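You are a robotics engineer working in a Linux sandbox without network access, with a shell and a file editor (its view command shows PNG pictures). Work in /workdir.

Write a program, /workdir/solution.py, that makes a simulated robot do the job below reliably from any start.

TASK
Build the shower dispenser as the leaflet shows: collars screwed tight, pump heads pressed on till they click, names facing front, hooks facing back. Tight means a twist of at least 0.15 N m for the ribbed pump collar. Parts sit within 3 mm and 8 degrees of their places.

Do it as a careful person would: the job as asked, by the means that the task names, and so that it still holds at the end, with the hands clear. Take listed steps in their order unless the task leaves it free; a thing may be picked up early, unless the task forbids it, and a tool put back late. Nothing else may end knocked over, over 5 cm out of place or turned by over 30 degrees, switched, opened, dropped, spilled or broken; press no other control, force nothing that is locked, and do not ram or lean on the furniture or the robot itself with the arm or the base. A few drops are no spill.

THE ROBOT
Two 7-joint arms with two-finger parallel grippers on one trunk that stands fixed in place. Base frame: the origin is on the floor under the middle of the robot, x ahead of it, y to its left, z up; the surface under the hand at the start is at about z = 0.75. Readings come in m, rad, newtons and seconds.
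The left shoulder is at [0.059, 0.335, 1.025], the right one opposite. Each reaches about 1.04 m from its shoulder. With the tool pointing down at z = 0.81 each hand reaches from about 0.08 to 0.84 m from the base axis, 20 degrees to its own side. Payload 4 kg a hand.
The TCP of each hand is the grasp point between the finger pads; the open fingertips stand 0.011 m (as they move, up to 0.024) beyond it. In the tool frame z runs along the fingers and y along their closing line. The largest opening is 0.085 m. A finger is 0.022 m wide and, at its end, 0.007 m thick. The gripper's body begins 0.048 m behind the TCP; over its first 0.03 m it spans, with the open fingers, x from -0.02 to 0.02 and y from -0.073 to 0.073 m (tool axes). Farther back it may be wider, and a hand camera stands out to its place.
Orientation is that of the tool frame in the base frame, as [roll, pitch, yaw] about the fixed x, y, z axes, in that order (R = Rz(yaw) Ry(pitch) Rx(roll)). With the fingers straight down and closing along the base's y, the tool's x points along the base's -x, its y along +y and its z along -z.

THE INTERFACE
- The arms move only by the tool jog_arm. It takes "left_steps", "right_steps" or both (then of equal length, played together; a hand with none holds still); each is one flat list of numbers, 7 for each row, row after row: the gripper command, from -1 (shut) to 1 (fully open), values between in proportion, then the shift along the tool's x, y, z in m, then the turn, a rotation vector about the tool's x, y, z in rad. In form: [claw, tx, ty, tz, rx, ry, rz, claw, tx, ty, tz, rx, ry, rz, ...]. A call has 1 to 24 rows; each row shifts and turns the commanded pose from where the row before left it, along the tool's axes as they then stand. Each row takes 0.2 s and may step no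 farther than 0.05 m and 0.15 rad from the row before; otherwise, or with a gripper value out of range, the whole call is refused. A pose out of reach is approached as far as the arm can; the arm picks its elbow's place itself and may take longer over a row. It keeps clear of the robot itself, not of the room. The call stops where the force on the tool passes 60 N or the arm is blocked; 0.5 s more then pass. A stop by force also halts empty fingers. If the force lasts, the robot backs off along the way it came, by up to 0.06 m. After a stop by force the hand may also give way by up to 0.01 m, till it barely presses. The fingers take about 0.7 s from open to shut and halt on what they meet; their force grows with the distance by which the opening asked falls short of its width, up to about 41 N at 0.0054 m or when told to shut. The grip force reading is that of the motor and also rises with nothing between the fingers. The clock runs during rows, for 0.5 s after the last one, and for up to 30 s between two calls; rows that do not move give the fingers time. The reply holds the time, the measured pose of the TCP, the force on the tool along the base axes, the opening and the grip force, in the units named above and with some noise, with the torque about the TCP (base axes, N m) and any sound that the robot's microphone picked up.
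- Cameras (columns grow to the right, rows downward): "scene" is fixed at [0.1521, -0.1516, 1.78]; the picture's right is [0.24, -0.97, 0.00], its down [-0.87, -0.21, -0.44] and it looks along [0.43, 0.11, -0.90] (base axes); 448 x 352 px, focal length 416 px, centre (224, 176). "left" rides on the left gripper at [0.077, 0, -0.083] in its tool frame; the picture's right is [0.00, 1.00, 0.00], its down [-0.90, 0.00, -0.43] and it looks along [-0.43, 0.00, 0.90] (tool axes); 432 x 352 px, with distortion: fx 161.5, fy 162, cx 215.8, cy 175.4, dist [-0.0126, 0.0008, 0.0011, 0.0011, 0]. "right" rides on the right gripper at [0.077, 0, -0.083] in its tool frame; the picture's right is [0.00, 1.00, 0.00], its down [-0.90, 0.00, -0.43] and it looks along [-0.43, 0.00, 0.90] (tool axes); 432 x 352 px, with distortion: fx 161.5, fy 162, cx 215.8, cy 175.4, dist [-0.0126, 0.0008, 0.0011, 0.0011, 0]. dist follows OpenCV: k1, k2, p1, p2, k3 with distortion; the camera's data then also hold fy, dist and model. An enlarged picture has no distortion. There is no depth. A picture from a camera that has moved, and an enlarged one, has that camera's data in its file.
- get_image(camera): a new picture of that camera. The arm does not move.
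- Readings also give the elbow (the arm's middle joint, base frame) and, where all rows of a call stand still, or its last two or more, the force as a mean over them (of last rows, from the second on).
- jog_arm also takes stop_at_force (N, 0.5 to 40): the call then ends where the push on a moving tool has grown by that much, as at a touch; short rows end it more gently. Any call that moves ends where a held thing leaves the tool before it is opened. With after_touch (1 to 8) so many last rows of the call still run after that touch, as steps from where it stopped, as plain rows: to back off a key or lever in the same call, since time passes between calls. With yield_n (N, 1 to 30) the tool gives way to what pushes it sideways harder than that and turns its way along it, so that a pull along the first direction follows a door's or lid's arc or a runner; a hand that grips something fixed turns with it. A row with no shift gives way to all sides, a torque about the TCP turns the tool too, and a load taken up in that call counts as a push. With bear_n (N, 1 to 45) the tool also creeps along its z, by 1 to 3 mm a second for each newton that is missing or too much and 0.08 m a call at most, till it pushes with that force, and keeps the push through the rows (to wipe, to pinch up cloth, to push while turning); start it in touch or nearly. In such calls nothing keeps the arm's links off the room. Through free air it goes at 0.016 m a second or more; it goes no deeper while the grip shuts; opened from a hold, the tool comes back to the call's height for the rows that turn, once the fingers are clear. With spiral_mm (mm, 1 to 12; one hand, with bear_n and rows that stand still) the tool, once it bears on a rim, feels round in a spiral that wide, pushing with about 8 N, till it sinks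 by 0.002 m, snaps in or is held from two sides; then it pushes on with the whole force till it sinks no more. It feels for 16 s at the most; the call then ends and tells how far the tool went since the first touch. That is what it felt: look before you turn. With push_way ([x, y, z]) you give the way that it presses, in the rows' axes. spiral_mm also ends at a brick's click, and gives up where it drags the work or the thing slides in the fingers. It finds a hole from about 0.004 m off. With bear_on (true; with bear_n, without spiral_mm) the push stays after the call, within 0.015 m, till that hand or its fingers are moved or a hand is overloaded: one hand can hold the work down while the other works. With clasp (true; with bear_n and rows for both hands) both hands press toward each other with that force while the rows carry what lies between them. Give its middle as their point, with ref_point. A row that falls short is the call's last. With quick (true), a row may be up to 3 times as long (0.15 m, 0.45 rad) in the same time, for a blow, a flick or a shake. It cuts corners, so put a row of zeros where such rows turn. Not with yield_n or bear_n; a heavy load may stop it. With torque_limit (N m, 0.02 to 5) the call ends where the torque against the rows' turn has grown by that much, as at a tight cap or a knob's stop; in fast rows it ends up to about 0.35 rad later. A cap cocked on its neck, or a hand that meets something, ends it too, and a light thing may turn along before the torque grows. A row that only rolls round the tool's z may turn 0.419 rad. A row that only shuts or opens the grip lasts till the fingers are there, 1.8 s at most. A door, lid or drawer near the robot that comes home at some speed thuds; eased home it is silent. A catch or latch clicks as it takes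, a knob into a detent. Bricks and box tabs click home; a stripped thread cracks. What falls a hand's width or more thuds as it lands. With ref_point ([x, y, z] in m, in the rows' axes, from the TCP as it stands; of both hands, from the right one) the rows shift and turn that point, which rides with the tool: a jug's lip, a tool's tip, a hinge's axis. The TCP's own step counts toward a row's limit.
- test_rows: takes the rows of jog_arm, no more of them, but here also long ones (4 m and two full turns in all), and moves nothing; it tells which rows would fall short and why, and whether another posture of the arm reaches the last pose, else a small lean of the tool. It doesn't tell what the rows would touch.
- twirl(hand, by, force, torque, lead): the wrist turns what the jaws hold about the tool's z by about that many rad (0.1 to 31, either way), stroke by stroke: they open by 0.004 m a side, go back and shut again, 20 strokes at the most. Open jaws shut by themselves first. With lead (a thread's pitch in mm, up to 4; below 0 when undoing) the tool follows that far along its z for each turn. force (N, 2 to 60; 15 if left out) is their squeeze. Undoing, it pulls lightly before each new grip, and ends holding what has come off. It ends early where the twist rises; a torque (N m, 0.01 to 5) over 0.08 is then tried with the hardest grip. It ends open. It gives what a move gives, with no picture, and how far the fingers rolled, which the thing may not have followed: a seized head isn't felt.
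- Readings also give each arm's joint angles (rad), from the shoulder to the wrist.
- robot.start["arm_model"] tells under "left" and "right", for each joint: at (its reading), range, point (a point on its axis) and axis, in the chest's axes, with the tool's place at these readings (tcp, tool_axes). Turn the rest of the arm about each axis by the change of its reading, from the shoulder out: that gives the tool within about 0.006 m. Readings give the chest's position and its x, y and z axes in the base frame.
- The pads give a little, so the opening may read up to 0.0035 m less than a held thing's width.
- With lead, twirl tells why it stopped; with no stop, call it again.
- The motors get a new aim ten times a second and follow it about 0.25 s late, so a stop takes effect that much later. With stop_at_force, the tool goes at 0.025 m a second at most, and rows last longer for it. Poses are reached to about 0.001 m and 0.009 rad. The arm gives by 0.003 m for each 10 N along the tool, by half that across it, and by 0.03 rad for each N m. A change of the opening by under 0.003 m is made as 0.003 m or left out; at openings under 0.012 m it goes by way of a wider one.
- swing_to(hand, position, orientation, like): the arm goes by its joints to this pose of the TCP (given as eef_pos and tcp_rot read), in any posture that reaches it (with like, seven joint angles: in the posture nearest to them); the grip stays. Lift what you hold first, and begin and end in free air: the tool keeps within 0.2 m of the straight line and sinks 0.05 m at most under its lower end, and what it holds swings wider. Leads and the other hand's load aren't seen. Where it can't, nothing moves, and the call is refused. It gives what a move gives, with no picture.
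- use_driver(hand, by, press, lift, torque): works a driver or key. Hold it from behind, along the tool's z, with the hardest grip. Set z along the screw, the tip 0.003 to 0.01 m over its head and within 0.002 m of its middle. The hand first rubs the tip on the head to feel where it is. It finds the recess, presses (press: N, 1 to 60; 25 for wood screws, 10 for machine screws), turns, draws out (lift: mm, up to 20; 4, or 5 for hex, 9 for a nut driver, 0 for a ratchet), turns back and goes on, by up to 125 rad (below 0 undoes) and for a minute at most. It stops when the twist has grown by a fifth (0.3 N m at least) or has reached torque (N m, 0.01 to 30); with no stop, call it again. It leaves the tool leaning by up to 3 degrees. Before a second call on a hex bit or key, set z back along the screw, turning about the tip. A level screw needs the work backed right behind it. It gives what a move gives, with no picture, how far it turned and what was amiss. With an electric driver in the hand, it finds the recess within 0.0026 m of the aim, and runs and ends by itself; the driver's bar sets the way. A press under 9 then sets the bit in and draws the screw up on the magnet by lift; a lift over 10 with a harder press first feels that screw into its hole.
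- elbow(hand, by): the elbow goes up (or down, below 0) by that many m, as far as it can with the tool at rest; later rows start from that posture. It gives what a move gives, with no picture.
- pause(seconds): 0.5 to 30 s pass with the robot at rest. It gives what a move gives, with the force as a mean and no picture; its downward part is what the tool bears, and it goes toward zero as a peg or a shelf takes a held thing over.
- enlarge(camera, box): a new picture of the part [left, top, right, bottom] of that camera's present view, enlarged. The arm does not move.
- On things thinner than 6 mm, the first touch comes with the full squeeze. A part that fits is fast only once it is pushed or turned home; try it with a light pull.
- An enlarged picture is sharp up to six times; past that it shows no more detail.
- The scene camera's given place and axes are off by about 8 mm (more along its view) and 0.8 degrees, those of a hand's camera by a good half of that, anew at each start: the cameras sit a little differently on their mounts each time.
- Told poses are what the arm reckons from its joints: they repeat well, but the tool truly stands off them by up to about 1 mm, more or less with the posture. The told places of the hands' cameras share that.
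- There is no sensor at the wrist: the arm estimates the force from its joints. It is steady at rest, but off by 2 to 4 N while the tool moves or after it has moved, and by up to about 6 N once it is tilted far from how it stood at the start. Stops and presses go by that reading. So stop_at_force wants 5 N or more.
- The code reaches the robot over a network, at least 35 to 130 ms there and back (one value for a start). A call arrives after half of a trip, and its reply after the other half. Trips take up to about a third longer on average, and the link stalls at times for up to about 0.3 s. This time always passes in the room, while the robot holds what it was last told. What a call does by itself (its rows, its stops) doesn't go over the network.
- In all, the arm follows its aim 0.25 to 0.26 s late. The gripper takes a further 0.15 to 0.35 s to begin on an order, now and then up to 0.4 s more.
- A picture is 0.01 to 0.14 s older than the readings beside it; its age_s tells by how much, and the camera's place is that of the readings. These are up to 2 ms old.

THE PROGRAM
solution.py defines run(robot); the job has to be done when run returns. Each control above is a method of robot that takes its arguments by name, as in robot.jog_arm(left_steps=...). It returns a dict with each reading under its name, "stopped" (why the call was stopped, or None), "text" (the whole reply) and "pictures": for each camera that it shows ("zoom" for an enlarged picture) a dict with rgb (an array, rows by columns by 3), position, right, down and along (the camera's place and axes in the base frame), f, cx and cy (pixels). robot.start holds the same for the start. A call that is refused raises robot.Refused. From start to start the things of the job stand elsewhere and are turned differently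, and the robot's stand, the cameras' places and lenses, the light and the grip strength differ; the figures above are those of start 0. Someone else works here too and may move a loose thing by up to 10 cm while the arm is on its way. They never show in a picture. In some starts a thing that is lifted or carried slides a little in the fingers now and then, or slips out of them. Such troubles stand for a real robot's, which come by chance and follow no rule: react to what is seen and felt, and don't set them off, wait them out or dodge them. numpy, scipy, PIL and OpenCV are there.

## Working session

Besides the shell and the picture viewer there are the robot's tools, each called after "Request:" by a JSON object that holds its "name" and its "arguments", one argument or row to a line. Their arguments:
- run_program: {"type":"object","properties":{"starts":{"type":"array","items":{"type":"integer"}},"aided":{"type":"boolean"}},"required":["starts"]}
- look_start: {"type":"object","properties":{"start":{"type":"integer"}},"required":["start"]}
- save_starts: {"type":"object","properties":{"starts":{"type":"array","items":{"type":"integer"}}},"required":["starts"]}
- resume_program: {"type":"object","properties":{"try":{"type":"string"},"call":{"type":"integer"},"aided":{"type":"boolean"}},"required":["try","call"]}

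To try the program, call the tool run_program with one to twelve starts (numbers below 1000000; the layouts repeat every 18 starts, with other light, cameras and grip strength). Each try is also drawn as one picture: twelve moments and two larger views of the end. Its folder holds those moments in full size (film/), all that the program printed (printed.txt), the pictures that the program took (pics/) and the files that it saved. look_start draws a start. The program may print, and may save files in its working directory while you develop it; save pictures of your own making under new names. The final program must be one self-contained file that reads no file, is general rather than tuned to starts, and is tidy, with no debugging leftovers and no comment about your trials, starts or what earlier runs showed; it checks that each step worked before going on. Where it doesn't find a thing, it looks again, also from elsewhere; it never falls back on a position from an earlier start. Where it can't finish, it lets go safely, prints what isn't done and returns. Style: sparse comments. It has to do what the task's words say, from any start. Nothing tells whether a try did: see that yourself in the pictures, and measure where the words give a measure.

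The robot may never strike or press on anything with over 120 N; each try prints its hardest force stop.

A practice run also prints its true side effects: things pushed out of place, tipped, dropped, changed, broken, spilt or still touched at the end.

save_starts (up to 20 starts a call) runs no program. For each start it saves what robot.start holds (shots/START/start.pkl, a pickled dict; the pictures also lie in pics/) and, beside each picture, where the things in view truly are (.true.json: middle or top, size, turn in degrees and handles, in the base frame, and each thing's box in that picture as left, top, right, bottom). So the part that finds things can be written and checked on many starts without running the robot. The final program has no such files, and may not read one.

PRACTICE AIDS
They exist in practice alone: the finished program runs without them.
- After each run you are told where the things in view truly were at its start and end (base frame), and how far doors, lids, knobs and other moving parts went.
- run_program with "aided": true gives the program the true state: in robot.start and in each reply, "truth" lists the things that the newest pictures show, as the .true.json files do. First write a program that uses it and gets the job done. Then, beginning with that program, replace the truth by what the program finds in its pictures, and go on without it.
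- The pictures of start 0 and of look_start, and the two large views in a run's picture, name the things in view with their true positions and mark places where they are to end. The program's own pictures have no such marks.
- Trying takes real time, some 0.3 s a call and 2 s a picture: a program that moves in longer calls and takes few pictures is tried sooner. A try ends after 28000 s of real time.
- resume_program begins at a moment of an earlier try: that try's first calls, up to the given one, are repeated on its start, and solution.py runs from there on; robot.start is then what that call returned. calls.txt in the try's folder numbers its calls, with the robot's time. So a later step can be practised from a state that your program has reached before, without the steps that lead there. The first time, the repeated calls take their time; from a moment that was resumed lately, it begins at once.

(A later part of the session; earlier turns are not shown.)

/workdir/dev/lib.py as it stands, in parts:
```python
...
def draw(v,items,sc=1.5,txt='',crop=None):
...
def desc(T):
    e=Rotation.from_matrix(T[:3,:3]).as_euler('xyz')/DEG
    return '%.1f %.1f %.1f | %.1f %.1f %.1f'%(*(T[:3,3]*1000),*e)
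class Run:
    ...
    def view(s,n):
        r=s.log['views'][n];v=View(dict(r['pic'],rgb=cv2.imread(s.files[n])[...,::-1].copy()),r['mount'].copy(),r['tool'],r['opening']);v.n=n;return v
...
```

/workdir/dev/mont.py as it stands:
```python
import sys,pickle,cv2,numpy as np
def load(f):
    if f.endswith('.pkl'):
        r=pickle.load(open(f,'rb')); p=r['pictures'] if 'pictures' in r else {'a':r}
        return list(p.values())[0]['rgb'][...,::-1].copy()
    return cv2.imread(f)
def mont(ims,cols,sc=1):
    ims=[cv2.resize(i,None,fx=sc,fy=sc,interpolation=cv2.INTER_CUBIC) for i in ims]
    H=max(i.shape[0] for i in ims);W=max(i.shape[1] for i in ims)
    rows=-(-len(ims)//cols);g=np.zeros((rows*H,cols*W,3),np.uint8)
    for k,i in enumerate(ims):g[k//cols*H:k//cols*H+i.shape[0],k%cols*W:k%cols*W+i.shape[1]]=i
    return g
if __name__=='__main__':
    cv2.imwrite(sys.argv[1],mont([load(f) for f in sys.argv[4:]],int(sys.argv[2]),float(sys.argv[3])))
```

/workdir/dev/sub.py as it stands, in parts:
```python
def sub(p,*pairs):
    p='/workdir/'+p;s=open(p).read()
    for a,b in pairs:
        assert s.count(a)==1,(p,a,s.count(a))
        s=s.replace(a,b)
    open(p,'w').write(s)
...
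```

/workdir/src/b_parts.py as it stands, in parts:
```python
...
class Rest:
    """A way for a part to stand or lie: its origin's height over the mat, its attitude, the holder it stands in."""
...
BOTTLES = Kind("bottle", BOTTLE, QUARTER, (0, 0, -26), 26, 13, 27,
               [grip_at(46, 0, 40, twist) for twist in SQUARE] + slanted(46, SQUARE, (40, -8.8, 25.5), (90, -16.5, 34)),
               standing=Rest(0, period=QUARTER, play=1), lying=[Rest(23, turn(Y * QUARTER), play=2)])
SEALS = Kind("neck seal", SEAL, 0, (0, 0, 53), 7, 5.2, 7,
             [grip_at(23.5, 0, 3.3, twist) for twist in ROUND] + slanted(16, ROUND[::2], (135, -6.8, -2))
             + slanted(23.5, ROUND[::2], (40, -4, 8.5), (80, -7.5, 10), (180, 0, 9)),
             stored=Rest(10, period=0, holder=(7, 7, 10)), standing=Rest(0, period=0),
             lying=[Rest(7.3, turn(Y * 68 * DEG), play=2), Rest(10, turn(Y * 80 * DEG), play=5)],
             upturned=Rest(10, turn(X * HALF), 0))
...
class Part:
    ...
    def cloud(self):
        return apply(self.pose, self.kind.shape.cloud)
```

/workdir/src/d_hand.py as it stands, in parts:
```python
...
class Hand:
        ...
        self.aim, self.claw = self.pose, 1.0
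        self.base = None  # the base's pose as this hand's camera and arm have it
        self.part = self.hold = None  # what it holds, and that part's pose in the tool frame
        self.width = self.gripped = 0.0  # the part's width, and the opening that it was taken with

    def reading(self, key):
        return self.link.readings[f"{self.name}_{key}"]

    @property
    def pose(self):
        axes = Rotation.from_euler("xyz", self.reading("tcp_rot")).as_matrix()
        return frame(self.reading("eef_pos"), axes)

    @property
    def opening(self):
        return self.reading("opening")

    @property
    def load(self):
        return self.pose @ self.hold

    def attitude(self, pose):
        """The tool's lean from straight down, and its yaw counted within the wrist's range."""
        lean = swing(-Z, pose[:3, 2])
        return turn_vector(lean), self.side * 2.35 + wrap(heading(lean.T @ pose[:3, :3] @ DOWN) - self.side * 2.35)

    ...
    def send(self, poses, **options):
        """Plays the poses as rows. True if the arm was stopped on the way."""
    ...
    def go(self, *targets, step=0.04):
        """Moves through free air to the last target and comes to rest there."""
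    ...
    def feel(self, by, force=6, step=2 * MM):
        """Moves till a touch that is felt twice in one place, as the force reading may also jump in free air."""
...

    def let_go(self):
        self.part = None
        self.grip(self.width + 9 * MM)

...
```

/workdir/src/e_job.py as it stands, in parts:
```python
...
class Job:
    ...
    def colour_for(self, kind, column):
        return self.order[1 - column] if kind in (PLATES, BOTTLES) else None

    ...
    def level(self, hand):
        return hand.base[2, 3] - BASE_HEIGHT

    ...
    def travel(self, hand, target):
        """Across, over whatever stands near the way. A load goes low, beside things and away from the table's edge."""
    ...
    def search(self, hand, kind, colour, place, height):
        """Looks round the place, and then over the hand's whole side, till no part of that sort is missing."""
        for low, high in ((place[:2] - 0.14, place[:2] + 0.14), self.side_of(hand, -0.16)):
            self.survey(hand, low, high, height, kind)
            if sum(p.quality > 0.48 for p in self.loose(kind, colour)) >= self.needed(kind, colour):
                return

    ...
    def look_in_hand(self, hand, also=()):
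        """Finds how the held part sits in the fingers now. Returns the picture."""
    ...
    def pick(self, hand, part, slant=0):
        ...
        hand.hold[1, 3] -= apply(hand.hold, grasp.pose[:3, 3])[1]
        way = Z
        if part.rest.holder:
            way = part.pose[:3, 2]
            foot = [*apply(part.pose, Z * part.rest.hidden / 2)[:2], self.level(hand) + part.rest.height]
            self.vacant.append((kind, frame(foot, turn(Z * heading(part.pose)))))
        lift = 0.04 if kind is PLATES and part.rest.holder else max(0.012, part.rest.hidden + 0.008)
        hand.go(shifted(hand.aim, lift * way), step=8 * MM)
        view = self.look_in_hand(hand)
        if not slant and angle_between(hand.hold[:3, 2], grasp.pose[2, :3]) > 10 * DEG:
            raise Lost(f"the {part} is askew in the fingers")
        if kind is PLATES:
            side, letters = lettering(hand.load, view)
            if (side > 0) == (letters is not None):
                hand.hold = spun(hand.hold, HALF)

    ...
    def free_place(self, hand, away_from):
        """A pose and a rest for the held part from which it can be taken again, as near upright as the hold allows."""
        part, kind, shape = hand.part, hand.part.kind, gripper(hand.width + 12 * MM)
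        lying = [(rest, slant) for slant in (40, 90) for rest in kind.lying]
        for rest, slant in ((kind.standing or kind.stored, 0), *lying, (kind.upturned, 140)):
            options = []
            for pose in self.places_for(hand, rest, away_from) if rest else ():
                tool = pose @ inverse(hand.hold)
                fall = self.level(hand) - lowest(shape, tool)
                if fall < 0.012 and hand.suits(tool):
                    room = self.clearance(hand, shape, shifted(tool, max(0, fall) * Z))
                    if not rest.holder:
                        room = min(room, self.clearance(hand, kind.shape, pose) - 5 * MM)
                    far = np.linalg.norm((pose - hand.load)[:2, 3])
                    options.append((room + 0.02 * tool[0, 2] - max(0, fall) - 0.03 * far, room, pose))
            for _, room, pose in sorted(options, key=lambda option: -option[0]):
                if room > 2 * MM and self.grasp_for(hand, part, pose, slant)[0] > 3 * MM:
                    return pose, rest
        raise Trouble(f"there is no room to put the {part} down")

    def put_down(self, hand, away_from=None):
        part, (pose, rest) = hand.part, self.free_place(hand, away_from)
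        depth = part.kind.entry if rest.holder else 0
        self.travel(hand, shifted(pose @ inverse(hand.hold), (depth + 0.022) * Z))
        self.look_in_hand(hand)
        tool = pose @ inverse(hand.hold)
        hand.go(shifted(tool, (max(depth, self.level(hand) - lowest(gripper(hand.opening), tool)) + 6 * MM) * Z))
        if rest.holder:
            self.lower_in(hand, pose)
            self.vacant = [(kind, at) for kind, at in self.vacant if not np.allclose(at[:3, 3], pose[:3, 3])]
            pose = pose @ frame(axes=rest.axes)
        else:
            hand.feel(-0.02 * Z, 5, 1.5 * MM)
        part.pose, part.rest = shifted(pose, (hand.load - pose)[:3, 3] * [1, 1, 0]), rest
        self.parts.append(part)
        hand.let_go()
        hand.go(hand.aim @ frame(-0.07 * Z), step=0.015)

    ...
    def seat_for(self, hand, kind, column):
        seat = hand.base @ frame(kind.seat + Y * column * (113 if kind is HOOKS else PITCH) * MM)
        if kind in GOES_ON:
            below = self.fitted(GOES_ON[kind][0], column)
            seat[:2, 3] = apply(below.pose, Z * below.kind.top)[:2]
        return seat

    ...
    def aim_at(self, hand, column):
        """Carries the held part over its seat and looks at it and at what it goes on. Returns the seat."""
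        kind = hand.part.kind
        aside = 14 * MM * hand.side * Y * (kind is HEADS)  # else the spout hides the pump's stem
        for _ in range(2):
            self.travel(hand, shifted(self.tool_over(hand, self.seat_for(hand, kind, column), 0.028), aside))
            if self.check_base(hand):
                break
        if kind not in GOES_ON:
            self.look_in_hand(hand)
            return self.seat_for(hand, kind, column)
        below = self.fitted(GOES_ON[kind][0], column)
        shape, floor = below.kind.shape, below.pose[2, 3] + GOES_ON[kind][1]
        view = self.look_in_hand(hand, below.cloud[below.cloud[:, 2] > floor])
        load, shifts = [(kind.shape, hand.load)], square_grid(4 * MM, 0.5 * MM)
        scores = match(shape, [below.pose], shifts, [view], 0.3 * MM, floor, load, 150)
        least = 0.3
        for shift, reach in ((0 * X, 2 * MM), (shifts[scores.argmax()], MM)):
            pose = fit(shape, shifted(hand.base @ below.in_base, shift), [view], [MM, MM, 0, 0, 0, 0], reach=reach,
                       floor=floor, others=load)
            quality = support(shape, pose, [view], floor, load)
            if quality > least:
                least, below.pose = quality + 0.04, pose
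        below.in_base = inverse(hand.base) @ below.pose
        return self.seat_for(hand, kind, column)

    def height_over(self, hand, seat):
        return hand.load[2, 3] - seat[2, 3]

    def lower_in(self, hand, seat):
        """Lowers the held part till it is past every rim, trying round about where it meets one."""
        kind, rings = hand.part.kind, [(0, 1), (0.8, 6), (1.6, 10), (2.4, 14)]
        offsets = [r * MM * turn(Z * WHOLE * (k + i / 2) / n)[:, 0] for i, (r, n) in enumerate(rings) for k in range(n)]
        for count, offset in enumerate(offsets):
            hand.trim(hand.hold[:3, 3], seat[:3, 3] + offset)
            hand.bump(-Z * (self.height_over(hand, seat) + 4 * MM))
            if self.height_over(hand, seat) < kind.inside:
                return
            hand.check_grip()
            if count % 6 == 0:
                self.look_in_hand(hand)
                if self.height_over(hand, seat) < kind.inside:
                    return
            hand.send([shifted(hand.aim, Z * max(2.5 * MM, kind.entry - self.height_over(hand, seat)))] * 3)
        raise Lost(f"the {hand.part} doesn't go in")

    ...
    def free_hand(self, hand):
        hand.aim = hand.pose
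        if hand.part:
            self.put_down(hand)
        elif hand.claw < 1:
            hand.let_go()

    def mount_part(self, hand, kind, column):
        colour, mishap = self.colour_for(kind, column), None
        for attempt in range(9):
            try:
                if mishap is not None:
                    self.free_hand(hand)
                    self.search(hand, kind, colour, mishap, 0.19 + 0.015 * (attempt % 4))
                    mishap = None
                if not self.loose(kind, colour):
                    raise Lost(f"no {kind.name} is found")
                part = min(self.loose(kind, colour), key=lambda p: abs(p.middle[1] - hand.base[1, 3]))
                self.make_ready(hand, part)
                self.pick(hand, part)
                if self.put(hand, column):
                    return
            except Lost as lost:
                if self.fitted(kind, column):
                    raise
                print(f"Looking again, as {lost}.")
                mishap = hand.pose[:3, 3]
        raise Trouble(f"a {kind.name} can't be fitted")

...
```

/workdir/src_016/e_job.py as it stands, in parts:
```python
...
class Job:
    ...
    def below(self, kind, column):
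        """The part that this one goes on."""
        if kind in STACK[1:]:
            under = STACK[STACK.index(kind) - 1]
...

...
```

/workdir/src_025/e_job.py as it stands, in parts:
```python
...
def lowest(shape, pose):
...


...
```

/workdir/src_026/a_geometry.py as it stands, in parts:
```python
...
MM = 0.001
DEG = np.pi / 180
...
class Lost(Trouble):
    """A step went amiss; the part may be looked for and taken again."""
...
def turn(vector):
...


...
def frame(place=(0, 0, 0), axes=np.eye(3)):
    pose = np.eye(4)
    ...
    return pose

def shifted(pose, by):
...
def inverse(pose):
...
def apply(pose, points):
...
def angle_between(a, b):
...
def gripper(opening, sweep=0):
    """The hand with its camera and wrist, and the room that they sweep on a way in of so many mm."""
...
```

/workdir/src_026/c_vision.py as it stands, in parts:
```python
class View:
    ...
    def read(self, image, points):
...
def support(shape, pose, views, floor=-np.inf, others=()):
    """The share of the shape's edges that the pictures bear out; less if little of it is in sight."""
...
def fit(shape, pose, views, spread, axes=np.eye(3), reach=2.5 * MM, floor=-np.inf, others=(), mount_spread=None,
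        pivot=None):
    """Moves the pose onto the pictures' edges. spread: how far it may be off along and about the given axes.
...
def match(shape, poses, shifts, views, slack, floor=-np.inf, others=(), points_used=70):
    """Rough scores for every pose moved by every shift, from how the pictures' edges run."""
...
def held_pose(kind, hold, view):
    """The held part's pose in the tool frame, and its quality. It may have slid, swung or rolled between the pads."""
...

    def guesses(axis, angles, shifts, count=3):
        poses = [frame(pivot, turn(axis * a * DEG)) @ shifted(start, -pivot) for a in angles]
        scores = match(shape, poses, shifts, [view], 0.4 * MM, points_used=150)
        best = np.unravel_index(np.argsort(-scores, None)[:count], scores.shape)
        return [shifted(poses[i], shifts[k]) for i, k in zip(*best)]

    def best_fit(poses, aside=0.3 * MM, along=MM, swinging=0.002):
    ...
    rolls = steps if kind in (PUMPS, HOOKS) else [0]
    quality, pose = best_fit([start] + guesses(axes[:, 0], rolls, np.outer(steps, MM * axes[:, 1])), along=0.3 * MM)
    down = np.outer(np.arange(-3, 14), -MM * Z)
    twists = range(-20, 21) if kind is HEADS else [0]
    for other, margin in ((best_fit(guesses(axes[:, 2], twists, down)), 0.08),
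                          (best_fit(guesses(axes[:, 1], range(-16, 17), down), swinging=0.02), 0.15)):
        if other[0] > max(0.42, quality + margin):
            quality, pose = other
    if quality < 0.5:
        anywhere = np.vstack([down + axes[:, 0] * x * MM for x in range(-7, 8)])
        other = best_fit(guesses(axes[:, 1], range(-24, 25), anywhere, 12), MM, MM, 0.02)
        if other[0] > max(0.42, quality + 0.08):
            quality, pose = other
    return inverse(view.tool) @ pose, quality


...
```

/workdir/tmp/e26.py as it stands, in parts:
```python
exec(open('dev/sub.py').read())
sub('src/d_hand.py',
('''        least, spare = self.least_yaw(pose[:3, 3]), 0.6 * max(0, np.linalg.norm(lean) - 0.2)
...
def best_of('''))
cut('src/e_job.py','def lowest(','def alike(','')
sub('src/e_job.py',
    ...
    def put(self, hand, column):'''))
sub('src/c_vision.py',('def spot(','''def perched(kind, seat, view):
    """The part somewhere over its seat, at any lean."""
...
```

```bash
cd /workdir
cat > tmp/wide.py <<'E'
exec(open('/workdir/dev/lib.py').read())
import time
def wide(kind,hold,view,span=48,verbose=True):
    shape,axes=kind.shape,view.tool[:3,:3];pivot=apply(view.tool,16*MM*Z);start=view.tool@hold
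    shifts=np.array([axes[:,0]*x*MM+Z*z*MM for x in np.arange(-12,12.1,1.5) for z in np.arange(-21,24.1,1.5)])
    angles=np.arange(-span,span+1,2)
    poses=[frame(pivot,turn(axes[:,1]*a*DEG))@shifted(start,-pivot) for a in angles]
    sc=match(shape,poses,shifts,[view],0.7*MM,points_used=150)
    out=[]
    for i in np.argsort(-sc.max(1))[:12]:
        p=shifted(poses[i],shifts[sc[i].argmax()])
        p=fit(shape,p,[view],[MM,MM,MM,0.1*shape.radius,0.02,0.004],axes,1.2*MM,pivot=pivot)
        out.append((support(shape,p,[view]),p,angles[i],shifts[sc[i].argmax()]@axes*1000))
    out.sort(key=lambda o:-o[0])
    for o in out[:3]: print('  %.2f'%o[0],desc(inverse(view.tool)@o[1]),o[2],o[3])
    return out[0]
ims=[]
H=lambda x,y,z,a,b,c:frame(np.array([x,y,z])*MM,Rotation.from_euler('xyz',[a,b,c],degrees=True).as_matrix())
for run,n,kind,hold in (('027_start148',74,BOTTLES,H(.5,-.4,62.6,179.9,-.1,-90)),('027_start148',75,BOTTLES,H(.5,-.4,62.6,179.9,-.1,-90)),('027_start148',81,BOTTLES,H(.5,-.4,62.6,179.9,-.1,-90)),
   ('027_start148',59,BOTTLES,H(23.4,-1.5,35.2,-140,.1,89.8)),('027_start154',68,SEALS,H(-.2,.1,28,179.8,0,-179.8)),('027_start144',75,SEALS,H(-.2,.1,28,179.8,0,-179.8))):
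    r=Run(run);v=r.view(n);t=time.time();print(run,n);o=wide(kind,hold,v);print(time.time()-t)
    ims.append(draw(v,[(kind.shape,o[1])],1.0,'%d %.2f'%(n,o[0])))
cv2.imwrite('/workdir/tmp/a.png',mont(ims,3))
E
OMP_NUM_THREADS=1 python3 tmp/wide.py
```

```text
027_start148 74
  0.31 -3.9 -0.8 80.5 | 169.2 -0.1 -90.1 12 [-12.    -0.01  18.  ]
  0.30 -6.8 -1.2 79.3 | 172.2 0.2 -90.0 8 [-12.    -0.01  16.5 ]
  0.27 -5.7 -1.0 79.6 | 171.0 0.2 -90.1 10 [-12.    -0.01  16.5 ]
0.33313703536987305
027_start148 75
  0.40 -0.9 -0.2 51.1 | 173.3 -0.2 -89.9 6 [ -5.96  -0.08 -12.  ]
  0.38 -0.0 -0.3 50.2 | 171.5 -0.2 -89.9 8 [ -7.46  -0.08 -12.  ]
  0.37 0.3 -0.4 50.0 | 170.7 -0.2 -90.0 10 [ -7.46  -0.08 -12.  ]
0.3055546283721924
027_start148 81
  0.33 -22.0 -0.3 37.2 | -165.7 0.0 -90.1 -14 [-10.55  -0.04 -24.  ]
  0.32 -44.5 -0.2 28.5 | -137.3 -0.1 -90.1 -42 [-12.04  -0.04 -22.5 ]
  0.30 -30.1 -1.3 48.4 | -154.0 0.2 -89.9 -26 [ -9.02  -0.02 -10.5 ]
0.44191694259643555
027_start148 59
  0.52 23.7 -1.7 36.4 | -140.3 -0.1 89.6 0 [-0.85 -0.03  1.86]
  0.51 23.9 -1.7 36.4 | -139.7 -0.1 89.7 2 [-0.53 -0.05  2.79]
  0.48 22.4 -1.6 35.8 | -143.7 0.2 89.8 -4 [-0.32  0.02 -0.93]
0.3535726070404053
027_start154 68
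  0.75 -2.3 -0.2 10.7 | 179.8 4.3 -179.8 -4 [ -1.53   0.11 -16.5 ]
  0.74 -1.9 -0.2 10.6 | 179.8 2.9 -179.8 -2 [ -1.53   0.11 -16.5 ]
  0.73 0.0 -0.2 9.6 | 179.8 -2.1 -179.8 2 [ -0.04   0.12 -18.  ]
0.3689391613006592
027_start144 75
  0.44 6.4 0.2 50.0 | 179.8 2.8 -179.8 -2 [ 7.5  -0.03 21.  ]
  0.44 6.0 0.2 50.2 | 179.8 4.3 -179.8 -4 [ 7.5  -0.03 21.  ]
  0.44 5.6 0.1 50.4 | 179.8 5.9 -179.8 -6 [ 7.5  -0.03 21.  ]
0.31850528717041016
```

View /workdir/tmp/a.png

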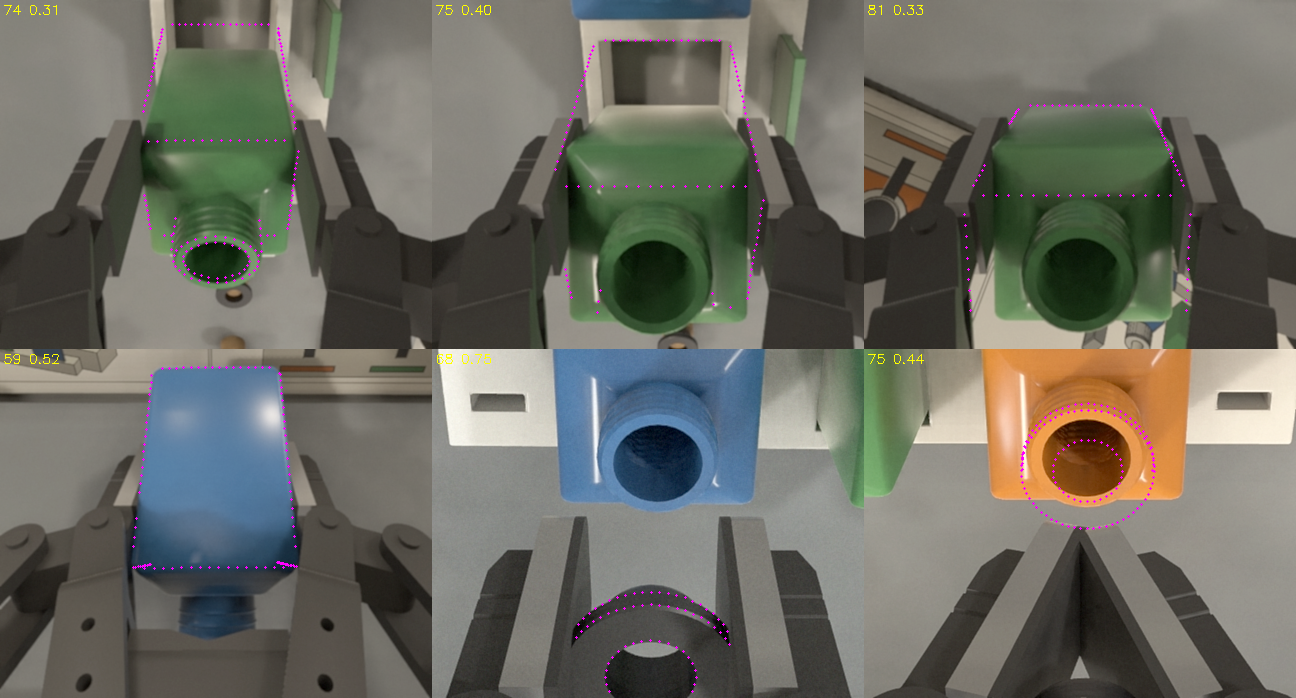

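```bash
cd /workdir && sed -i 's/np.arange(-12,12.1,1.5) for z in np.arange(-21,24.1,1.5)/np.arange(-36,36.1,2) for z in np.arange(-30,30.1,2)/; s/span=48/span=24/; s/angles=np.arange(-span,span+1,2)/angles=np.arange(-span,span+1,3)/; s/\[view\],0.7\*MM/[view],1.0*MM/' tmp/wide.py && OMP_NUM_THREADS=1 python3 tmp/wide.py
```

```text
027_start148 74
  0.62 -16.6 -0.5 83.3 | 176.0 -0.1 -89.9 3 [-22.    -0.01  22.  ]
  0.52 -17.3 -0.4 82.1 | 178.1 -0.2 -89.9 0 [-18.    -0.01  18.  ]
  0.41 -12.7 -0.5 84.8 | 170.5 -0.1 -90.1 12 [-20.    -0.01  24.  ]
0.2862520217895508
027_start148 75
  0.60 -33.9 -0.6 55.0 | -158.4 -0.0 -90.0 -21 [-17.99  -0.03  -4.  ]
  0.49 -36.2 0.2 54.0 | -156.7 -0.7 -90.1 -24 [-17.98  -0.04  -6.  ]
  0.42 -34.0 -0.6 55.6 | -160.3 0.1 -90.0 -18 [-19.99  -0.01  -2.  ]
0.2580418586730957
027_start148 81
  0.53 -33.9 -0.1 55.1 | -158.0 0.0 -90.1 -24 [-18.01  -0.01  -4.  ]
  0.52 -33.9 -0.1 55.4 | -158.2 0.0 -90.1 -21 [-18.  -0.  -2.]
  0.40 -20.9 -1.0 35.2 | -165.4 0.1 -90.0 -15 [-10.05  -0.04 -26.  ]
0.2625465393066406
027_start148 59
  0.52 23.7 -1.7 36.4 | -140.2 -0.1 89.6 0 [-1.14 -0.04  2.48]
  0.48 22.2 -1.6 35.9 | -144.2 0.2 89.8 -6 [-0.43  0.02 -1.24]
  0.42 27.2 -1.8 36.6 | -131.3 0.0 89.7 9 [ 1.72 -0.09  4.96]
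0.2663848400115967
027_start154 68
  0.71 0.1 -0.1 8.2 | 179.8 3.3 -179.8 -3 [  1.96   0.13 -20.  ]
  0.70 1.4 -0.2 8.4 | 179.8 -3.2 -179.8 3 [  1.96   0.13 -20.  ]
  0.69 0.6 -0.1 8.5 | 179.8 0.1 -179.8 0 [  1.96   0.13 -20.  ]
0.24677729606628418
027_start144 75
  0.46 8.7 0.3 58.4 | 179.8 -7.9 -179.8 9 [ 8.   -0.05 30.  ]
  0.46 5.6 -0.5 56.9 | 179.9 18.6 -179.8 -18 [10.   -0.05 30.  ]
  0.45 10.4 -0.2 56.0 | 179.8 -5.1 -179.8 6 [10.   -0.04 28.  ]
0.25600361824035645
```

View /workdir/tmp/a.png

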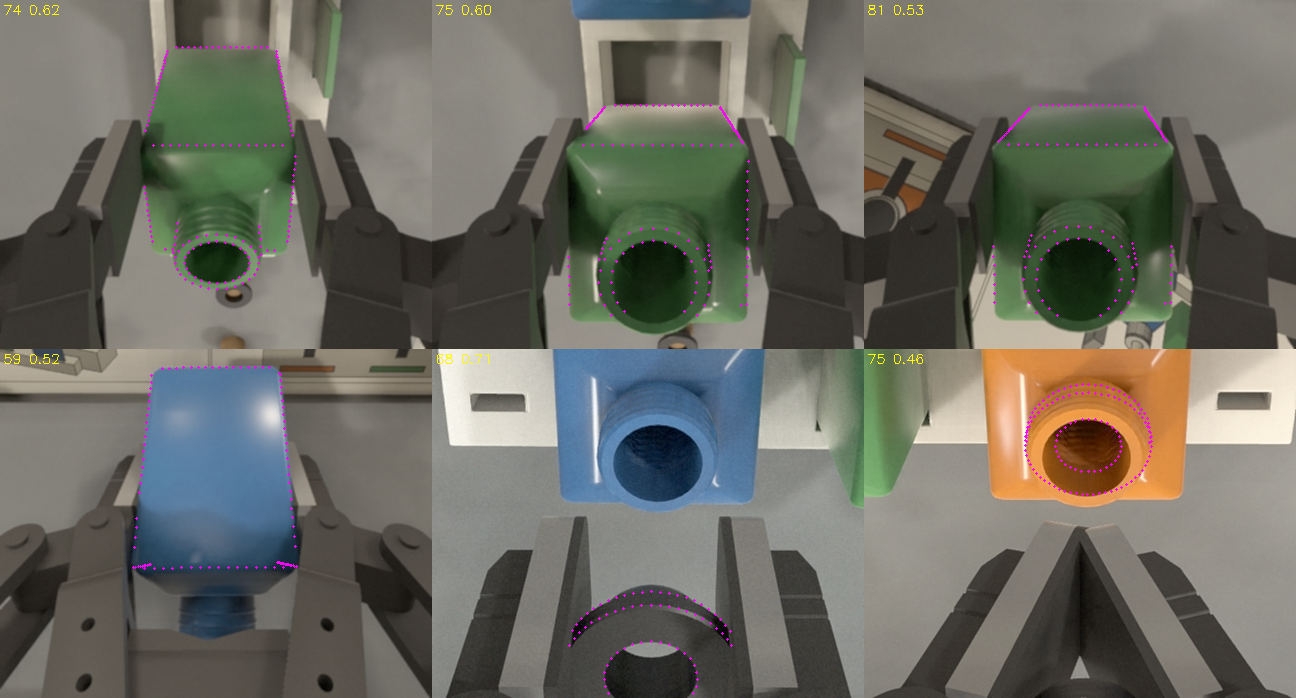

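```bash
cd /workdir && python3 - <<'E'
exec(open('dev/sub.py').read())
sub('src/c_vision.py',('''    def guesses(axis, angles, shifts, count=3):
        poses = [frame(pivot, turn(axis * a * DEG)) @ shifted(start, -pivot) for a in angles]
        scores = match(shape, poses, shifts, [view], 0.4 * MM, points_used=150)
''','''    def guesses(axis, angles, shifts, count=3, slack=0.4 * MM):
        poses = [frame(pivot, turn(axis * a * DEG)) @ shifted(start, -pivot) for a in angles]
        scores = match(shape, poses, shifts, [view], slack, points_used=150)
'''),('''    if quality < 0.5:
        anywhere = np.vstack([down + axes[:, 0] * x * MM for x in range(-7, 8)])
        other = best_fit(guesses(axes[:, 1], range(-24, 25), anywhere, 12), MM, MM, 0.02)
        if other[0] > max(0.42, quality + 0.08):
            quality, pose = other
''','''    for step, wide, enough in ((1, 7, 0.5), (2, 13, 0.42)):
        if quality < enough:
            anywhere = step * np.vstack([down + axes[:, 0] * x * MM for x in range(-wide, wide + 1)])
            poses = guesses(axes[:, 1], range(-24, 25, 2 * step - 1), anywhere, 12, 0.45 * step * MM)
            other = best_fit(poses, MM, MM, 0.02)
            x, _, z = apply(inverse(view.tool) @ other[1], shape.cloud).T
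            if other[0] > max(0.42, quality + 0.08) and x.min() < 9 * MM and x.max() > -9 * MM and z.min() < 0.02:
                quality, pose = other
'''))
E
cat > tmp/wide2.py <<'E'
exec(open('/workdir/dev/lib.py').read())
import time
ims=[]
H=lambda x,y,z,a,b,c:frame(np.array([x,y,z])*MM,Rotation.from_euler('xyz',[a,b,c],degrees=True).as_matrix())
for run,n,kind,hold in (('027_start148',74,BOTTLES,H(.5,-.4,62.6,179.9,-.1,-90)),('027_start148',75,BOTTLES,H(.5,-.4,62.6,179.9,-.1,-90)),('027_start148',81,BOTTLES,H(.5,-.4,62.6,179.9,-.1,-90)),
   ('027_start148',59,BOTTLES,H(23.4,-1.5,35.2,-140,.1,89.8)),('027_start154',68,SEALS,H(-.2,.1,28,179.8,0,-179.8)),('027_start144',75,SEALS,H(-.2,.1,28,179.8,0,-179.8)),('027_start148',124,SEALS,H(-.2,.1,28,179.8,0,-179.8))):
    r=Run(run);v=r.view(n);t=time.time();h,q=held_pose(kind,hold,v);print(run,n,'%.2f'%q,desc(h),'%.1fs'%(time.time()-t))
E
OMP_NUM_THREADS=1 python3 tmp/wide2.py
```

```text
027_start148 74 0.63 -16.2 -0.5 83.1 | 175.8 -0.1 -89.9 0.6s
027_start148 75 0.61 -33.8 -0.6 54.8 | -158.4 -0.1 -90.1 0.6s
027_start148 81 0.53 -33.9 -0.1 55.1 | -158.0 0.0 -90.1 0.6s
027_start148 59 0.50 24.1 -1.7 36.4 | -139.3 -0.1 89.7 0.5s
027_start154 68 0.23 -0.0 -2.0 28.1 | 179.8 -0.0 -179.8 0.6s
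027_start144 75 0.16 -0.1 0.9 28.0 | 179.8 0.0 -179.8 0.6s
027_start148 124 0.18 -0.3 -1.6 28.0 | 179.8 -0.0 -179.8 0.6s
```

```bash
cd /workdir && python3 - <<'E'
exec(open('dev/sub.py').read())
sub('src/d_hand.py',('''    def attitude(self, pose):
''','''    @property
    def knows_hold(self):
        return self.part.quality > 0.33

    def attitude(self, pose):
'''),('''    def let_go(self):
''','''    def check_hold(self, axis=Z):
        if not self.knows_hold or angle_between(self.load[:3, 2], axis) > 10 * DEG:
            raise Lost(f"the {self.part} has shifted in the fingers")

    def let_go(self):
'''))
sub('src/e_job.py',('''        if not slant and angle_between(hand.hold[:3, 2], grasp.pose[2, :3]) > 10 * DEG:
            raise Lost(f"the {part} is askew in the fingers")
''','''        if not slant:
            hand.check_hold(part.pose[:3, 2])
'''),('''        lying = [(rest, slant) for slant in (40, 90) for rest in kind.lying]
        for rest, slant in ((kind.standing or kind.stored, 0), *lying, (kind.upturned, 140)):
''','''        upright = kind.standing or (kind.stored if hand.knows_hold else Rest(0))
        lying = [(rest, slant) for slant in (40, 90) for rest in kind.lying]
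        for rest, slant in ((upright, 0), *lying, (kind.upturned, 140)):
'''),('''        self.travel(hand, shifted(pose @ inverse(hand.hold), (depth + 0.022) * Z))
        self.look_in_hand(hand)
        tool = pose @ inverse(hand.hold)
        hand.go(shifted(tool, (max(depth, self.level(hand) - lowest(gripper(hand.opening), tool)) + 6 * MM) * Z))
''','''        self.travel(hand, shifted(pose @ inverse(hand.hold), (depth + 0.03) * Z))
        self.look_in_hand(hand)
        tool, margin = pose @ inverse(hand.hold), 6 * MM if hand.knows_hold else 0.03
        hand.go(shifted(tool, (max(depth, self.level(hand) - lowest(gripper(hand.opening), tool)) + margin) * Z))
'''),('''            hand.feel(-0.02 * Z, 5, 1.5 * MM)
''','''            hand.feel(-(margin + 0.014) * Z, 5, 1.5 * MM)
'''),('''            self.look_in_hand(hand)
            return self.seat_for(hand, kind, column)
''','''            self.look_in_hand(hand)
            hand.check_hold()
            return self.seat_for(hand, kind, column)
'''),('''        view = self.look_in_hand(hand, below.cloud[below.cloud[:, 2] > floor])
''','''        view = self.look_in_hand(hand, below.cloud[below.cloud[:, 2] > floor])
        hand.check_hold()
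'''),('''                if self.height_over(hand, seat) < kind.inside:
                    return
            hand.send(''','''                if self.height_over(hand, seat) < kind.inside:
                    return
                hand.check_hold()
            hand.send('''),('''        colour, mishap = self.colour_for(kind, column), None
''','''        colour, mishap = self.colour_for(kind, column), False
'''),('''                if mishap is not None:
                    self.free_hand(hand)
                    self.search(hand, kind, colour, mishap, 0.19 + 0.015 * (attempt % 4))
                    mishap = None
''','''                if mishap:
                    self.free_hand(hand)
                    self.search(hand, kind, colour, hand.pose[:3, 3], 0.19 + 0.015 * (attempt % 4))
                    mishap = False
'''),('''                mishap = hand.pose[:3, 3]
''','''                mishap = True
'''))
E
cat dev/mock.py | head -150; cat tmp/drop.py
```

```text
# kinematic mock: checks control flow, row limits and clearances with vision replaced by the truth
# usage: mock.py LAYOUT[:kindword:seed] ...   (kindword: that kind is dropped once on its way)
exec(open('/workdir/dev/plan_test.py').read())
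import copy,warnings;warnings.simplefilter('ignore')
class Mock:
    class Refused(Exception): pass
    def __init__(s,n,drop=None,seed=0):
        s.w=scene(n);s.r=dict(Rob(n).start);s.r.pop('pictures',None);s.start=dict(s.r);s.calls=0;s.pics=0;s.held={};s.worst={};s.where='';s.rows=0;s.hs={}
        s.T={h:frame(s.r[h+'_eef_pos'],Rotation.from_euler('xyz',s.r[h+'_tcp_rot']).as_matrix()) for h in('left','right')};s.open={'left':.085,'right':.085};s.spin=0
        s.drop=drop;s.rng=np.random.default_rng(int(seed));s.carry=0;s.skip=s.rng.integers(2);s.homes=[(p.kind,p.pose[:3,3].copy()) for p in s.w.parts if p.rest.holder]
    def contact(s,h):
        if h in s.held:
            p,hold=s.held[h];P=s.T[h]@hold;b=apply(inverse(s.w.left.base),P[:3,3])
            if abs(b[1])<.125 and abs(b[0])<.06 and P[2,2]>.9: return b[2]<p.kind.seat[2]+(.008 if p.kind is COLLARS else 0)
            if any(k is p.kind and np.linalg.norm((P[:3,3]-a)[:2])<.004 for k,a in s.homes): return P[2,3]<.76+p.kind.stored.height
            return min(lowest(p.kind.shape,P),lowest(gripper(s.open[h]),s.T[h])+.0007)<.7605
        if s.open[h]<.005:
            tip=apply(s.T[h],[[x,0,.024] for x in ((0,) if s.T[h][2,2]<-.99 else (-.011,0,.011))])
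            return BASE.gap(apply(inverse(s.w.left.base),tip)).min()<0 or tip[:,2].min()<.76 or any(p.kind.shape.gap(apply(inverse(p.pose),tip)).min()<0 for p in s.w.parts)
    def land(s,p):
        if getattr(s,'forced',None):
            P=s.forced;p.pose=frame(np.array(P[:3])*MM,Rotation.from_euler('xyz',P[3:],degrees=True).as_matrix());p.rest=Rest(P[2]-760,p.pose[:3,:3]);print('  dropped',p,desc(p.pose));return
        for i in range(999):
            rest=[r for r in (*p.kind.lying[:1 if p.kind is SEALS else 4],p.kind.standing,p.kind.upturned,*p.kind.tipped) if r];rest=rest[s.rng.integers(len(rest))];A=turn(Z*s.rng.uniform(0,7))@rest.axes
            P=frame([*(p.middle[:2]+s.rng.normal(0,.02+i*.001,2)-(A@p.kind.shape.middle)[:2]),.76+rest.height],A)
            if s.w.clearance(s.w.left,p.kind.shape,P,p)>.003: break
        p.pose,p.rest=P,rest;print('  dropped',p,desc(P))
    def jog_arm(s,left_steps=None,right_steps=None,**o):
        h='left' if left_steps else 'right';rows=np.reshape(left_steps or right_steps,(-1,7));s.calls+=1;stop=None;s.r['heard']=''
        assert len(rows)<=24
        for r in rows:
            s.rows+=1
            assert np.linalg.norm(r[1:4])<=.05 and (np.linalg.norm(r[4:])<=.15 or np.linalg.norm(r[1:6])<1e-6 and abs(r[6])<=.419),r
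            want=(r[0]+1)*.0425;T=s.T[h]
            if h in s.held and want>s.open[h]:
                p=s.held.pop(h)[0];s.spin=0 if s.spin>15.7 else s.spin;s.carry=0
                if s.where.startswith('put_down') and lowest(p.kind.shape,p.pose)>.762 and BASE.gap(apply(inverse(s.w.left.base),p.pose[None,:3,3]))[0]>0 and not any(k is p.kind and np.linalg.norm((p.pose[:3,3]-a)[:2])<.004 for k,a in s.homes): print('  falls %.1f'%(lowest(p.kind.shape,p.pose)*1000-760));p.pose=shifted(p.pose,(.76-lowest(p.kind.shape,p.pose))*Z)
                if s.where.startswith('put_down'): print('  put down',p,desc(p.pose),'tool',desc(T))
            if h not in s.held:
                was=s.open[h];s.open[h]=want
                if want<.019 and was>want:
                    for p in s.w.parts:
                        if p.kind.shape.gap(apply(inverse(p.pose),apply(T,[[x,y,z] for z in np.arange(0,.0235,.001) for x in np.arange(-.011,.012,.002) for y in ((0,) if p.kind not in (HOOKS,HEADS) else (-.012,0,.012))]))).min()<0: s.held[h]=(p,inverse(T)@p.pose);s.open[h]=getattr(J[0],h).width
            if o.get('bear_n')==6:
                p=min(s.w.parts,key=lambda p:np.linalg.norm(p.middle-apply(T,.024*Z)));p.pose=shifted(p.pose,T[:3,:3]@r[1:4])
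                if p.kind is PLATES and abs(p.pose[2,0])<.5: A=turn(Z*heading(p.pose))@turn(Y*QUARTER);p.rest=PLATES.lying[0];p.pose=frame([*(p.middle-A@PLATE.middle)[:2],.7617],A)
                if r is rows[0] or not getattr(s,'dr',0)==s.calls: s.dr=s.calls;print('  drag',p,desc(T))
            if 'torque_limit' in o:
                s.spin+=r[6]
                if s.spin>15.7+o['torque_limit']: stop='torque';break
            for k in range(8):
                if 'stop_at_force' in o and np.linalg.norm(r[4:])<1e-6:
                    s.T[h]=shifted(T,T[:3,:3]@r[1:4]*(k+1)/8)
                    if s.contact(h): stop='touch';s.r['heard']='snap' if o['stop_at_force']>20 else '';break
            if not stop: s.T[h]=T@frame(r[1:4],turn(r[4:]))
            pts=apply(s.T[h],gripper(s.open[h]).cloud)
            if h in s.held:
                p,hold=s.held[h];p.pose=s.T[h]@hold
                if 'stop_at_force' not in o and 'bear_n' not in o and not s.where.startswith(('lower','pick','screw')): pts=np.vstack([pts,p.cloud])
                s.carry+=s.where.startswith('travel')
                if s.where.startswith('travel'): s.hs.setdefault(p.kind.name.split()[-1],[]).append((p.cloud[:,2].min()-.76,p.middle[0]))
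                if s.drop and p.kind.name.endswith(s.drop) and s.carry==getattr(s,"at",9):
                    s.carry+=1;s.skip-=1
                    if s.skip<0: s.drop=None;pts=pts[:1]+1;s.land(p);del s.held[h];s.open[h]=want;s.carry=0;stop='it has left the tool'
            H=getattr(s.w,h);key=(s.where,'REACH');s.worst[key]=min(s.worst.get(key,1),.738-np.linalg.norm(s.T[h][:3,3]-.3095*s.T[h][:3,2]-H.shoulder)+.012*s.where.startswith('trav'))
            key=(s.where,'FOLD');s.worst[key]=min(s.worst.get(key,1),np.linalg.norm(s.T[h][:3,3]-.3095*s.T[h][:3,2]-H.shoulder)-.235+.012*s.where.startswith('trav'))
            key=(s.where,'FLOOR');s.worst[key]=min(s.worst.get(key,1),apply(s.T[h],gripper(s.open[h]).cloud)[:,2].min()-.76)
            for q,(sh,at) in zip([str(p) for p in s.w.parts]+['base','sheet'],s.w.obstacles(s.w.left)):
                if h in s.held and at is s.held[h][0].pose: continue
                g=sh.gap(apply(inverse(at),pts)).min();key=(s.where,q.split()[-1]);s.worst[key]=min(s.worst.get(key,1),g)
            if stop:break
        for h in s.T:
            s.r[h+'_eef_pos']=s.T[h][:3,3].copy();s.r[h+'_tcp_rot']=Rotation.from_matrix(s.T[h][:3,:3]).as_euler('xyz');s.r[h+'_opening']=s.open[h]
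            H=s.w.left if h=='left' else s.w.right;s.r[h+'_joint angles']=[0]*6+[2.5-H.side*H.attitude(s.T[h])[1]]
        s.r['right_ft_torque']=[0,0,.13+max(0,s.spin-15.7)]
        return dict(s.r,stopped=stop,text='')
    def pause(s,seconds): return dict(s.r,stopped=None,text='')
    def enlarge(s,camera,box):
        s.pics+=1;C=s.T[camera]@Hand.CAMERA
        return dict(s.r,pictures=dict(zoom=dict(rgb=np.random.randint(90,110,(88,108,3),np.uint8),position=C[:3,3],right=C[:3,0],down=C[:3,1],along=C[:3,2],f=40,cx=54,cy=44)))
def fit(shape,pose,*a,**k): return M.w.left.base.copy() if shape is BASE else pose
def support(*a,**k): return .8
def colour_share(*a,**k): return 1
def candidates(*a,**k): return [(1,M.w.left.base.copy())]
def held_pose(kind,hold,view): return hold,.8
def spot(kind,level,views,low,high,colour=None,others=(),*a,**k):
    return [copy.copy(p) for p in M.w.parts if p.kind is kind and p.colour==colour and (p.middle[:2]>low).all() and (p.middle[:2]<high).all() and not any(sh is kind.shape and np.linalg.norm((at-p.pose)[:3,3])<.012 for sh,at in others)]
lettering=lambda *a:(-1,.025)
Job.read_leaflet=lambda s,h:('orange','green','blue')
J=[0];_ji=Job.__init__
def ji(s,r): _ji(s,r);J[0]=s
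Job.__init__=ji
def tag(n):
    f=getattr(Job,n)
    def w(s,*a,**k):
        old=M.where;p=next((x for x in a if isinstance(x,Part)),a[0].part);M.where=n+' '+(p.kind.name.split()[-1] if p else '')
        try:return f(s,*a,**k)
        finally:M.where=old
    setattr(Job,n,w)
for n in('travel','pick','put','lower_in','screw','press','put_down','calibrate','drag'):tag(n)
for a in sys.argv[1:]:
    a=a.split(':');M=Mock(int(a[0]),*a[1:]);t=time.time();run(M)
    print('  heights',{k:(len(v),int(1000*np.median(np.array(v)[:,0])),int(1000*np.min(np.array(v)[:,1]))) for k,v in M.hs.items()})
    print(a,'calls',M.calls,'rows',M.rows,'pics',M.pics,'%.0fs'%(time.time()-t),{' / '.join(k):round(v*1000) for k,v in M.worst.items() if v<(.012 if k[0].startswith('trav') else .002) and not(k[0].startswith(('press','calib')) and v>-.001)},flush=True)


# ---- forced drops (practice only) ----
_D = {'arm': False, 'plan': None, 'broken': set()}
_KINDS = (PLATES, BOTTLES, SEALS, PUMPS, COLLARS, HEADS, HOOKS)
_go = Hand.go
def _dropgo(self, *targets, step=0.04):
    if _D['arm'] and self.part and len(targets) > 4:
        _D['arm'] = False
        poses = self.path([self.within_reach(t) for t in targets], step)
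        k = int(_D['rng'].integers(1, max(2, min(len(poses) - 2, 21))))
        rows = []
        for i, pose in enumerate(poses[:k + 3]):
            s = inverse(self.aim) @ pose
            if i == k: self.claw = float(np.clip((self.width + 0.015) / 0.0425 - 1, -1, 1))
            rows += [self.claw, *s[:3, 3], *turn_vector(s[:3, :3])]; self.aim = pose
        self.link.do('jog_arm', **{self.name + '_steps': [float(v) for v in rows]})
        self.aim = self.pose
        _say('DROP', self.part, 'row', k, 'of', len(poses), _d(self.load)); print('DROP', self.part, _d(self.load))
        self.lose()
    return _go(self, *targets, step=step)
Hand.go = _dropgo
_mount = Job.mount_part
import copy as _cp
_T0 = _tm.time()
def _retire(self, hand, kind, column):
    colour = self.colour_for(kind, column)
    while len(self.loose(kind, colour)) > self.needed(kind, colour) - 1:
        p = min(self.loose(kind, colour), key=lambda p: abs(p.middle[1] - hand.base[1, 3]) + (p.rest is kind.rests(False)[0])); p.kind = _cp.copy(kind)
def _dropmount(self, hand, kind, column):
    if _D['plan'] is None:
        _D['rng'] = np.random.default_rng(_SEED + int(abs(self.link.robot.start['left_eef_pos'][0]) * 1e5))
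        _D['plan'] = {(k, c) for k, c in STEPS if _D['rng'].random() < _P[_KINDS.index(k)]}
    if _tm.time() - _T0 > _CAP: raise Trouble('practice time is up')
    if column in _D['broken'] and kind in GOES_ON: return _retire(self, hand, kind, column)
    _D['arm'] = (kind, column) in _D['plan']; t = _S['calls']; armed = _D['arm']; _D['t'] = _tm.time(); _D['n'] = 0
    try:
        _mount(self, hand, kind, column)
        if armed: print('  fitted after', _S['calls'] - t, 'calls', int(_tm.time() - _D['t']), 's', len(self.loose(kind, self.colour_for(kind, column))), 'left of', self.needed(kind, self.colour_for(kind, column)) - 1)
    except Trouble as e:
        print('  FAILED', kind.name, column, e)
        if kind not in (PLATES, HOOKS): _D['broken'].add(column)
        try: self.free_hand(hand)
        except Trouble:
            hand.let_go()
        _retire(self, hand, kind, column)
Job.mount_part = _dropmount
_search = Job.search
def _logsearch(self, hand, kind, colour, place, height):
    _D['n'] = _D.get('n', 0) + 1
    if _D['n'] > 4 or _D['n'] > 1 and _tm.time() - _D['t'] > 1000: raise Trouble('practice cap')
    n = len(_LOG['truth']); _search(self, hand, kind, colour, place, height); seen = {}
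    for T in _LOG['truth'][n:]:
        for t in (T['things'] if isinstance(T, dict) else T or []):
            if t['name'].split()[-1] == kind.name.split()[-1]: seen[tuple(t['centre'])] = t
    _say('TRUE', [(t['name'], np.array(t['centre']) * 1000, t['yaw'], t['tilt']) for t in seen.values() if t['centre'][2] < 0.83])
    _say('LOOSE', [(_f(p), p.middle * 1000) for p in self.loose(kind, colour)])
Job.search = _logsearch
for _n in ('drag', 'make_ready'): _wrap(Job, _n, True)
_SEED, _CAP, _P = 2, 5400, (.25, .15, .4, .35, .35, .45, .4)
```

```bash
cd /workdir && python3 - <<'E'
s=open('dev/mock.py').read()
s=s.replace("def held_pose(kind,hold,view): return hold,.8","""_SH={}
def held_pose(kind,hold,view):
    if __import__('os').environ.get('SHIFT'):
        _SH[kind]=_SH.get(kind,0)+1
        if _SH[kind] in (4,5): return hold,.2
    return hold,.8""").replace("a=a.split(':');M=","_SH.clear();a=a.split(':');M=")
open('dev/mock.py','w').write(s)
E
export OMP_NUM_THREADS=1; (SHIFT=1 timeout 550 python3 dev/mock.py 0 3 12 > tmp/m1.txt 2>&1 &) ; timeout 550 python3 dev/mock.py 2 7 11 > tmp/m2.txt 2>&1; sleep 20; cut -c1-330 tmp/m1.txt; cut -c1-330 tmp/m2.txt
```

```text
Looking again, as the green name plate has shifted in the fingers.
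  put down green name plate 431.0 -125.0 759.8 | 0.0 0.0 0.0 tool 431.0 -125.0 803.1 | 180.0 0.0 180.0
Looking again, as the green bottle has shifted in the fingers.
  put down green bottle 431.0 -125.0 758.7 | 0.0 0.0 90.0 tool 431.0 -125.0 820.2 | -180.0 0.0 180.0
Looking again, as the neck seal has shifted in the fingers.
  put down neck seal 431.0 -125.0 760.3 | -0.0 0.0 0.0 tool 431.0 -125.0 787.6 | 180.0 0.0 180.0
Looking again, as the pump has shifted in the fingers.
  put down pump 431.0 -125.0 760.3 | 0.0 0.0 -120.0 tool 431.0 -125.0 859.7 | 180.0 0.0 60.0
Looking again, as the collar has shifted in the fingers.
  put down collar 431.0 -125.0 760.3 | 0.0 0.0 0.0 tool 431.0 -125.0 786.7 | 180.0 0.0 180.0
Looking again, as the pump head has shifted in the fingers.
  put down pump head 643.6 -125.0 760.3 | 0.0 0.0 -180.0 tool 643.6 -125.0 788.2 | 180.0 0.0 -0.0
Looking again, as the hook has shifted in the fingers.
  put down hook 566.0 -293.0 760.3 | -0.0 0.0 -90.0 tool 561.9 -305.0 877.7 | -180.0 -10.0 0.0
  heights {'plate': (69, 51, 431), 'bottle': (105, 81, 431), 'seal': (100, 41, 431), 'pump': (94, 115, 430), 'collar': (94, 93, 431), 'head': (137, 127, 507), 'hook': (125, 39, 565)}
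['0'] calls 529 rows 4084 pics 191 30s {'travel  / head': 7, 'lower_in seal / bottle': 0, 'pick pump / pump': 1, 'put pump / pump': 1, 'put_down pump / pump': 1, 'travel head / head': 7}
Looking again, as the green name plate has shifted in the fingers.
  put down green name plate 431.0 25.0 759.8 | 0.0 0.0 0.0 tool 431.0 25.0 803.1 | 180.0 0.0 180.0
Looking again, as the green bottle has shifted in the fingers.
  put down green bottle 431.0 25.0 758.7 | 0.0 -0.0 90.0 tool 431.0 25.0 820.2 | 180.0 -0.0 180.0
Looking again, as the neck seal has shifted in the fingers.
  put down neck seal 431.0 25.0 760.3 | 0.0 0.0 0.0 tool 431.0 25.0 787.6 | 180.0 0.0 180.0
Looking again, as the pump has shifted in the fingers.
  put down pump 431.0 25.0 760.3 | 0.0 0.0 -120.0 tool 431.0 25.0 859.7 | 180.0 0.0 60.0
Looking again, as the collar has shifted in the fingers.
  put down collar 431.0 25.0 760.3 | 0.0 0.0 0.0 tool 431.0 25.0 786.7 | 180.0 0.0 180.0
Looking again, as the pump head has shifted in the fingers.
  put down pump head 643.6 25.0 760.3 | 0.0 0.0 -180.0 tool 643.6 25.0 788.2 | 180.0 0.0 0.0
Looking again, as the hook has shifted in the fingers.
  put down hook 566.0 -143.0 760.3 | 0.0 0.0 -90.0 tool 561.9 -155.0 877.7 | -180.0 -10.0 -0.0
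  heights {'plate': (72, 51, 431), 'bottle': (99, 58, 400), 'seal': (103, 41, 431), 'pump': (93, 115, 431), 'collar': (94, 93, 431), 'head': (136, 127, 507), 'hook': (131, 40, 565)}
['3'] calls 529 rows 4091 pics 191 31s {'travel  / head': 7, 'lower_in seal / bottle': 0, 'pick pump / pump': 1, 'put pump / pump': 1, 'put_down pump / pump': 1, 'travel head / head': 7}
  heights {'plate': (56, 51, 455), 'bottle': (67, 52, 405), 'seal': (77, 41, 535), 'pump': (57, 103, 440), 'collar': (68, 82, 541), 'head': (63, 127, 507), 'hook': (47, 40, 568)}
['2'] calls 394 rows 2983 pics 128 18s {'lower_in seal / bottle': 0, 'pick pump / pump': 2, 'put pump / pump': 1}
  heights {'plate': (52, 51, 455), 'bottle': (67, 51, 540), 'seal': (77, 41, 535), 'pump': (57, 103, 440), 'collar': (68, 82, 540), 'head': (62, 127, 507), 'hook': (47, 39, 568)}
['7'] calls 394 rows 2986 pics 128 16s {'lower_in seal / bottle': 0, 'pick pump / pump': 2, 'put pump / pump': 1}
  put down green bottle 656.0 105.0 758.7 | -0.0 -0.0 180.0 tool 651.0 105.0 800.7 | 180.0 -40.0 0.0
  heights {'plate': (53, 61, 455), 'bottle': (100, 59, 402), 'seal': (75, 41, 535), 'pump': (57, 103, 440), 'collar': (68, 82, 540), 'head': (63, 127, 507), 'hook': (47, 40, 568)}
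['11'] calls 409 rows 3121 pics 132 18s {'travel  / bottle': 11, 'travel bottle / sheet': 8, 'lower_in seal / bottle': 0, 'pick pump / pump': 2, 'put pump / pump': 1}
```

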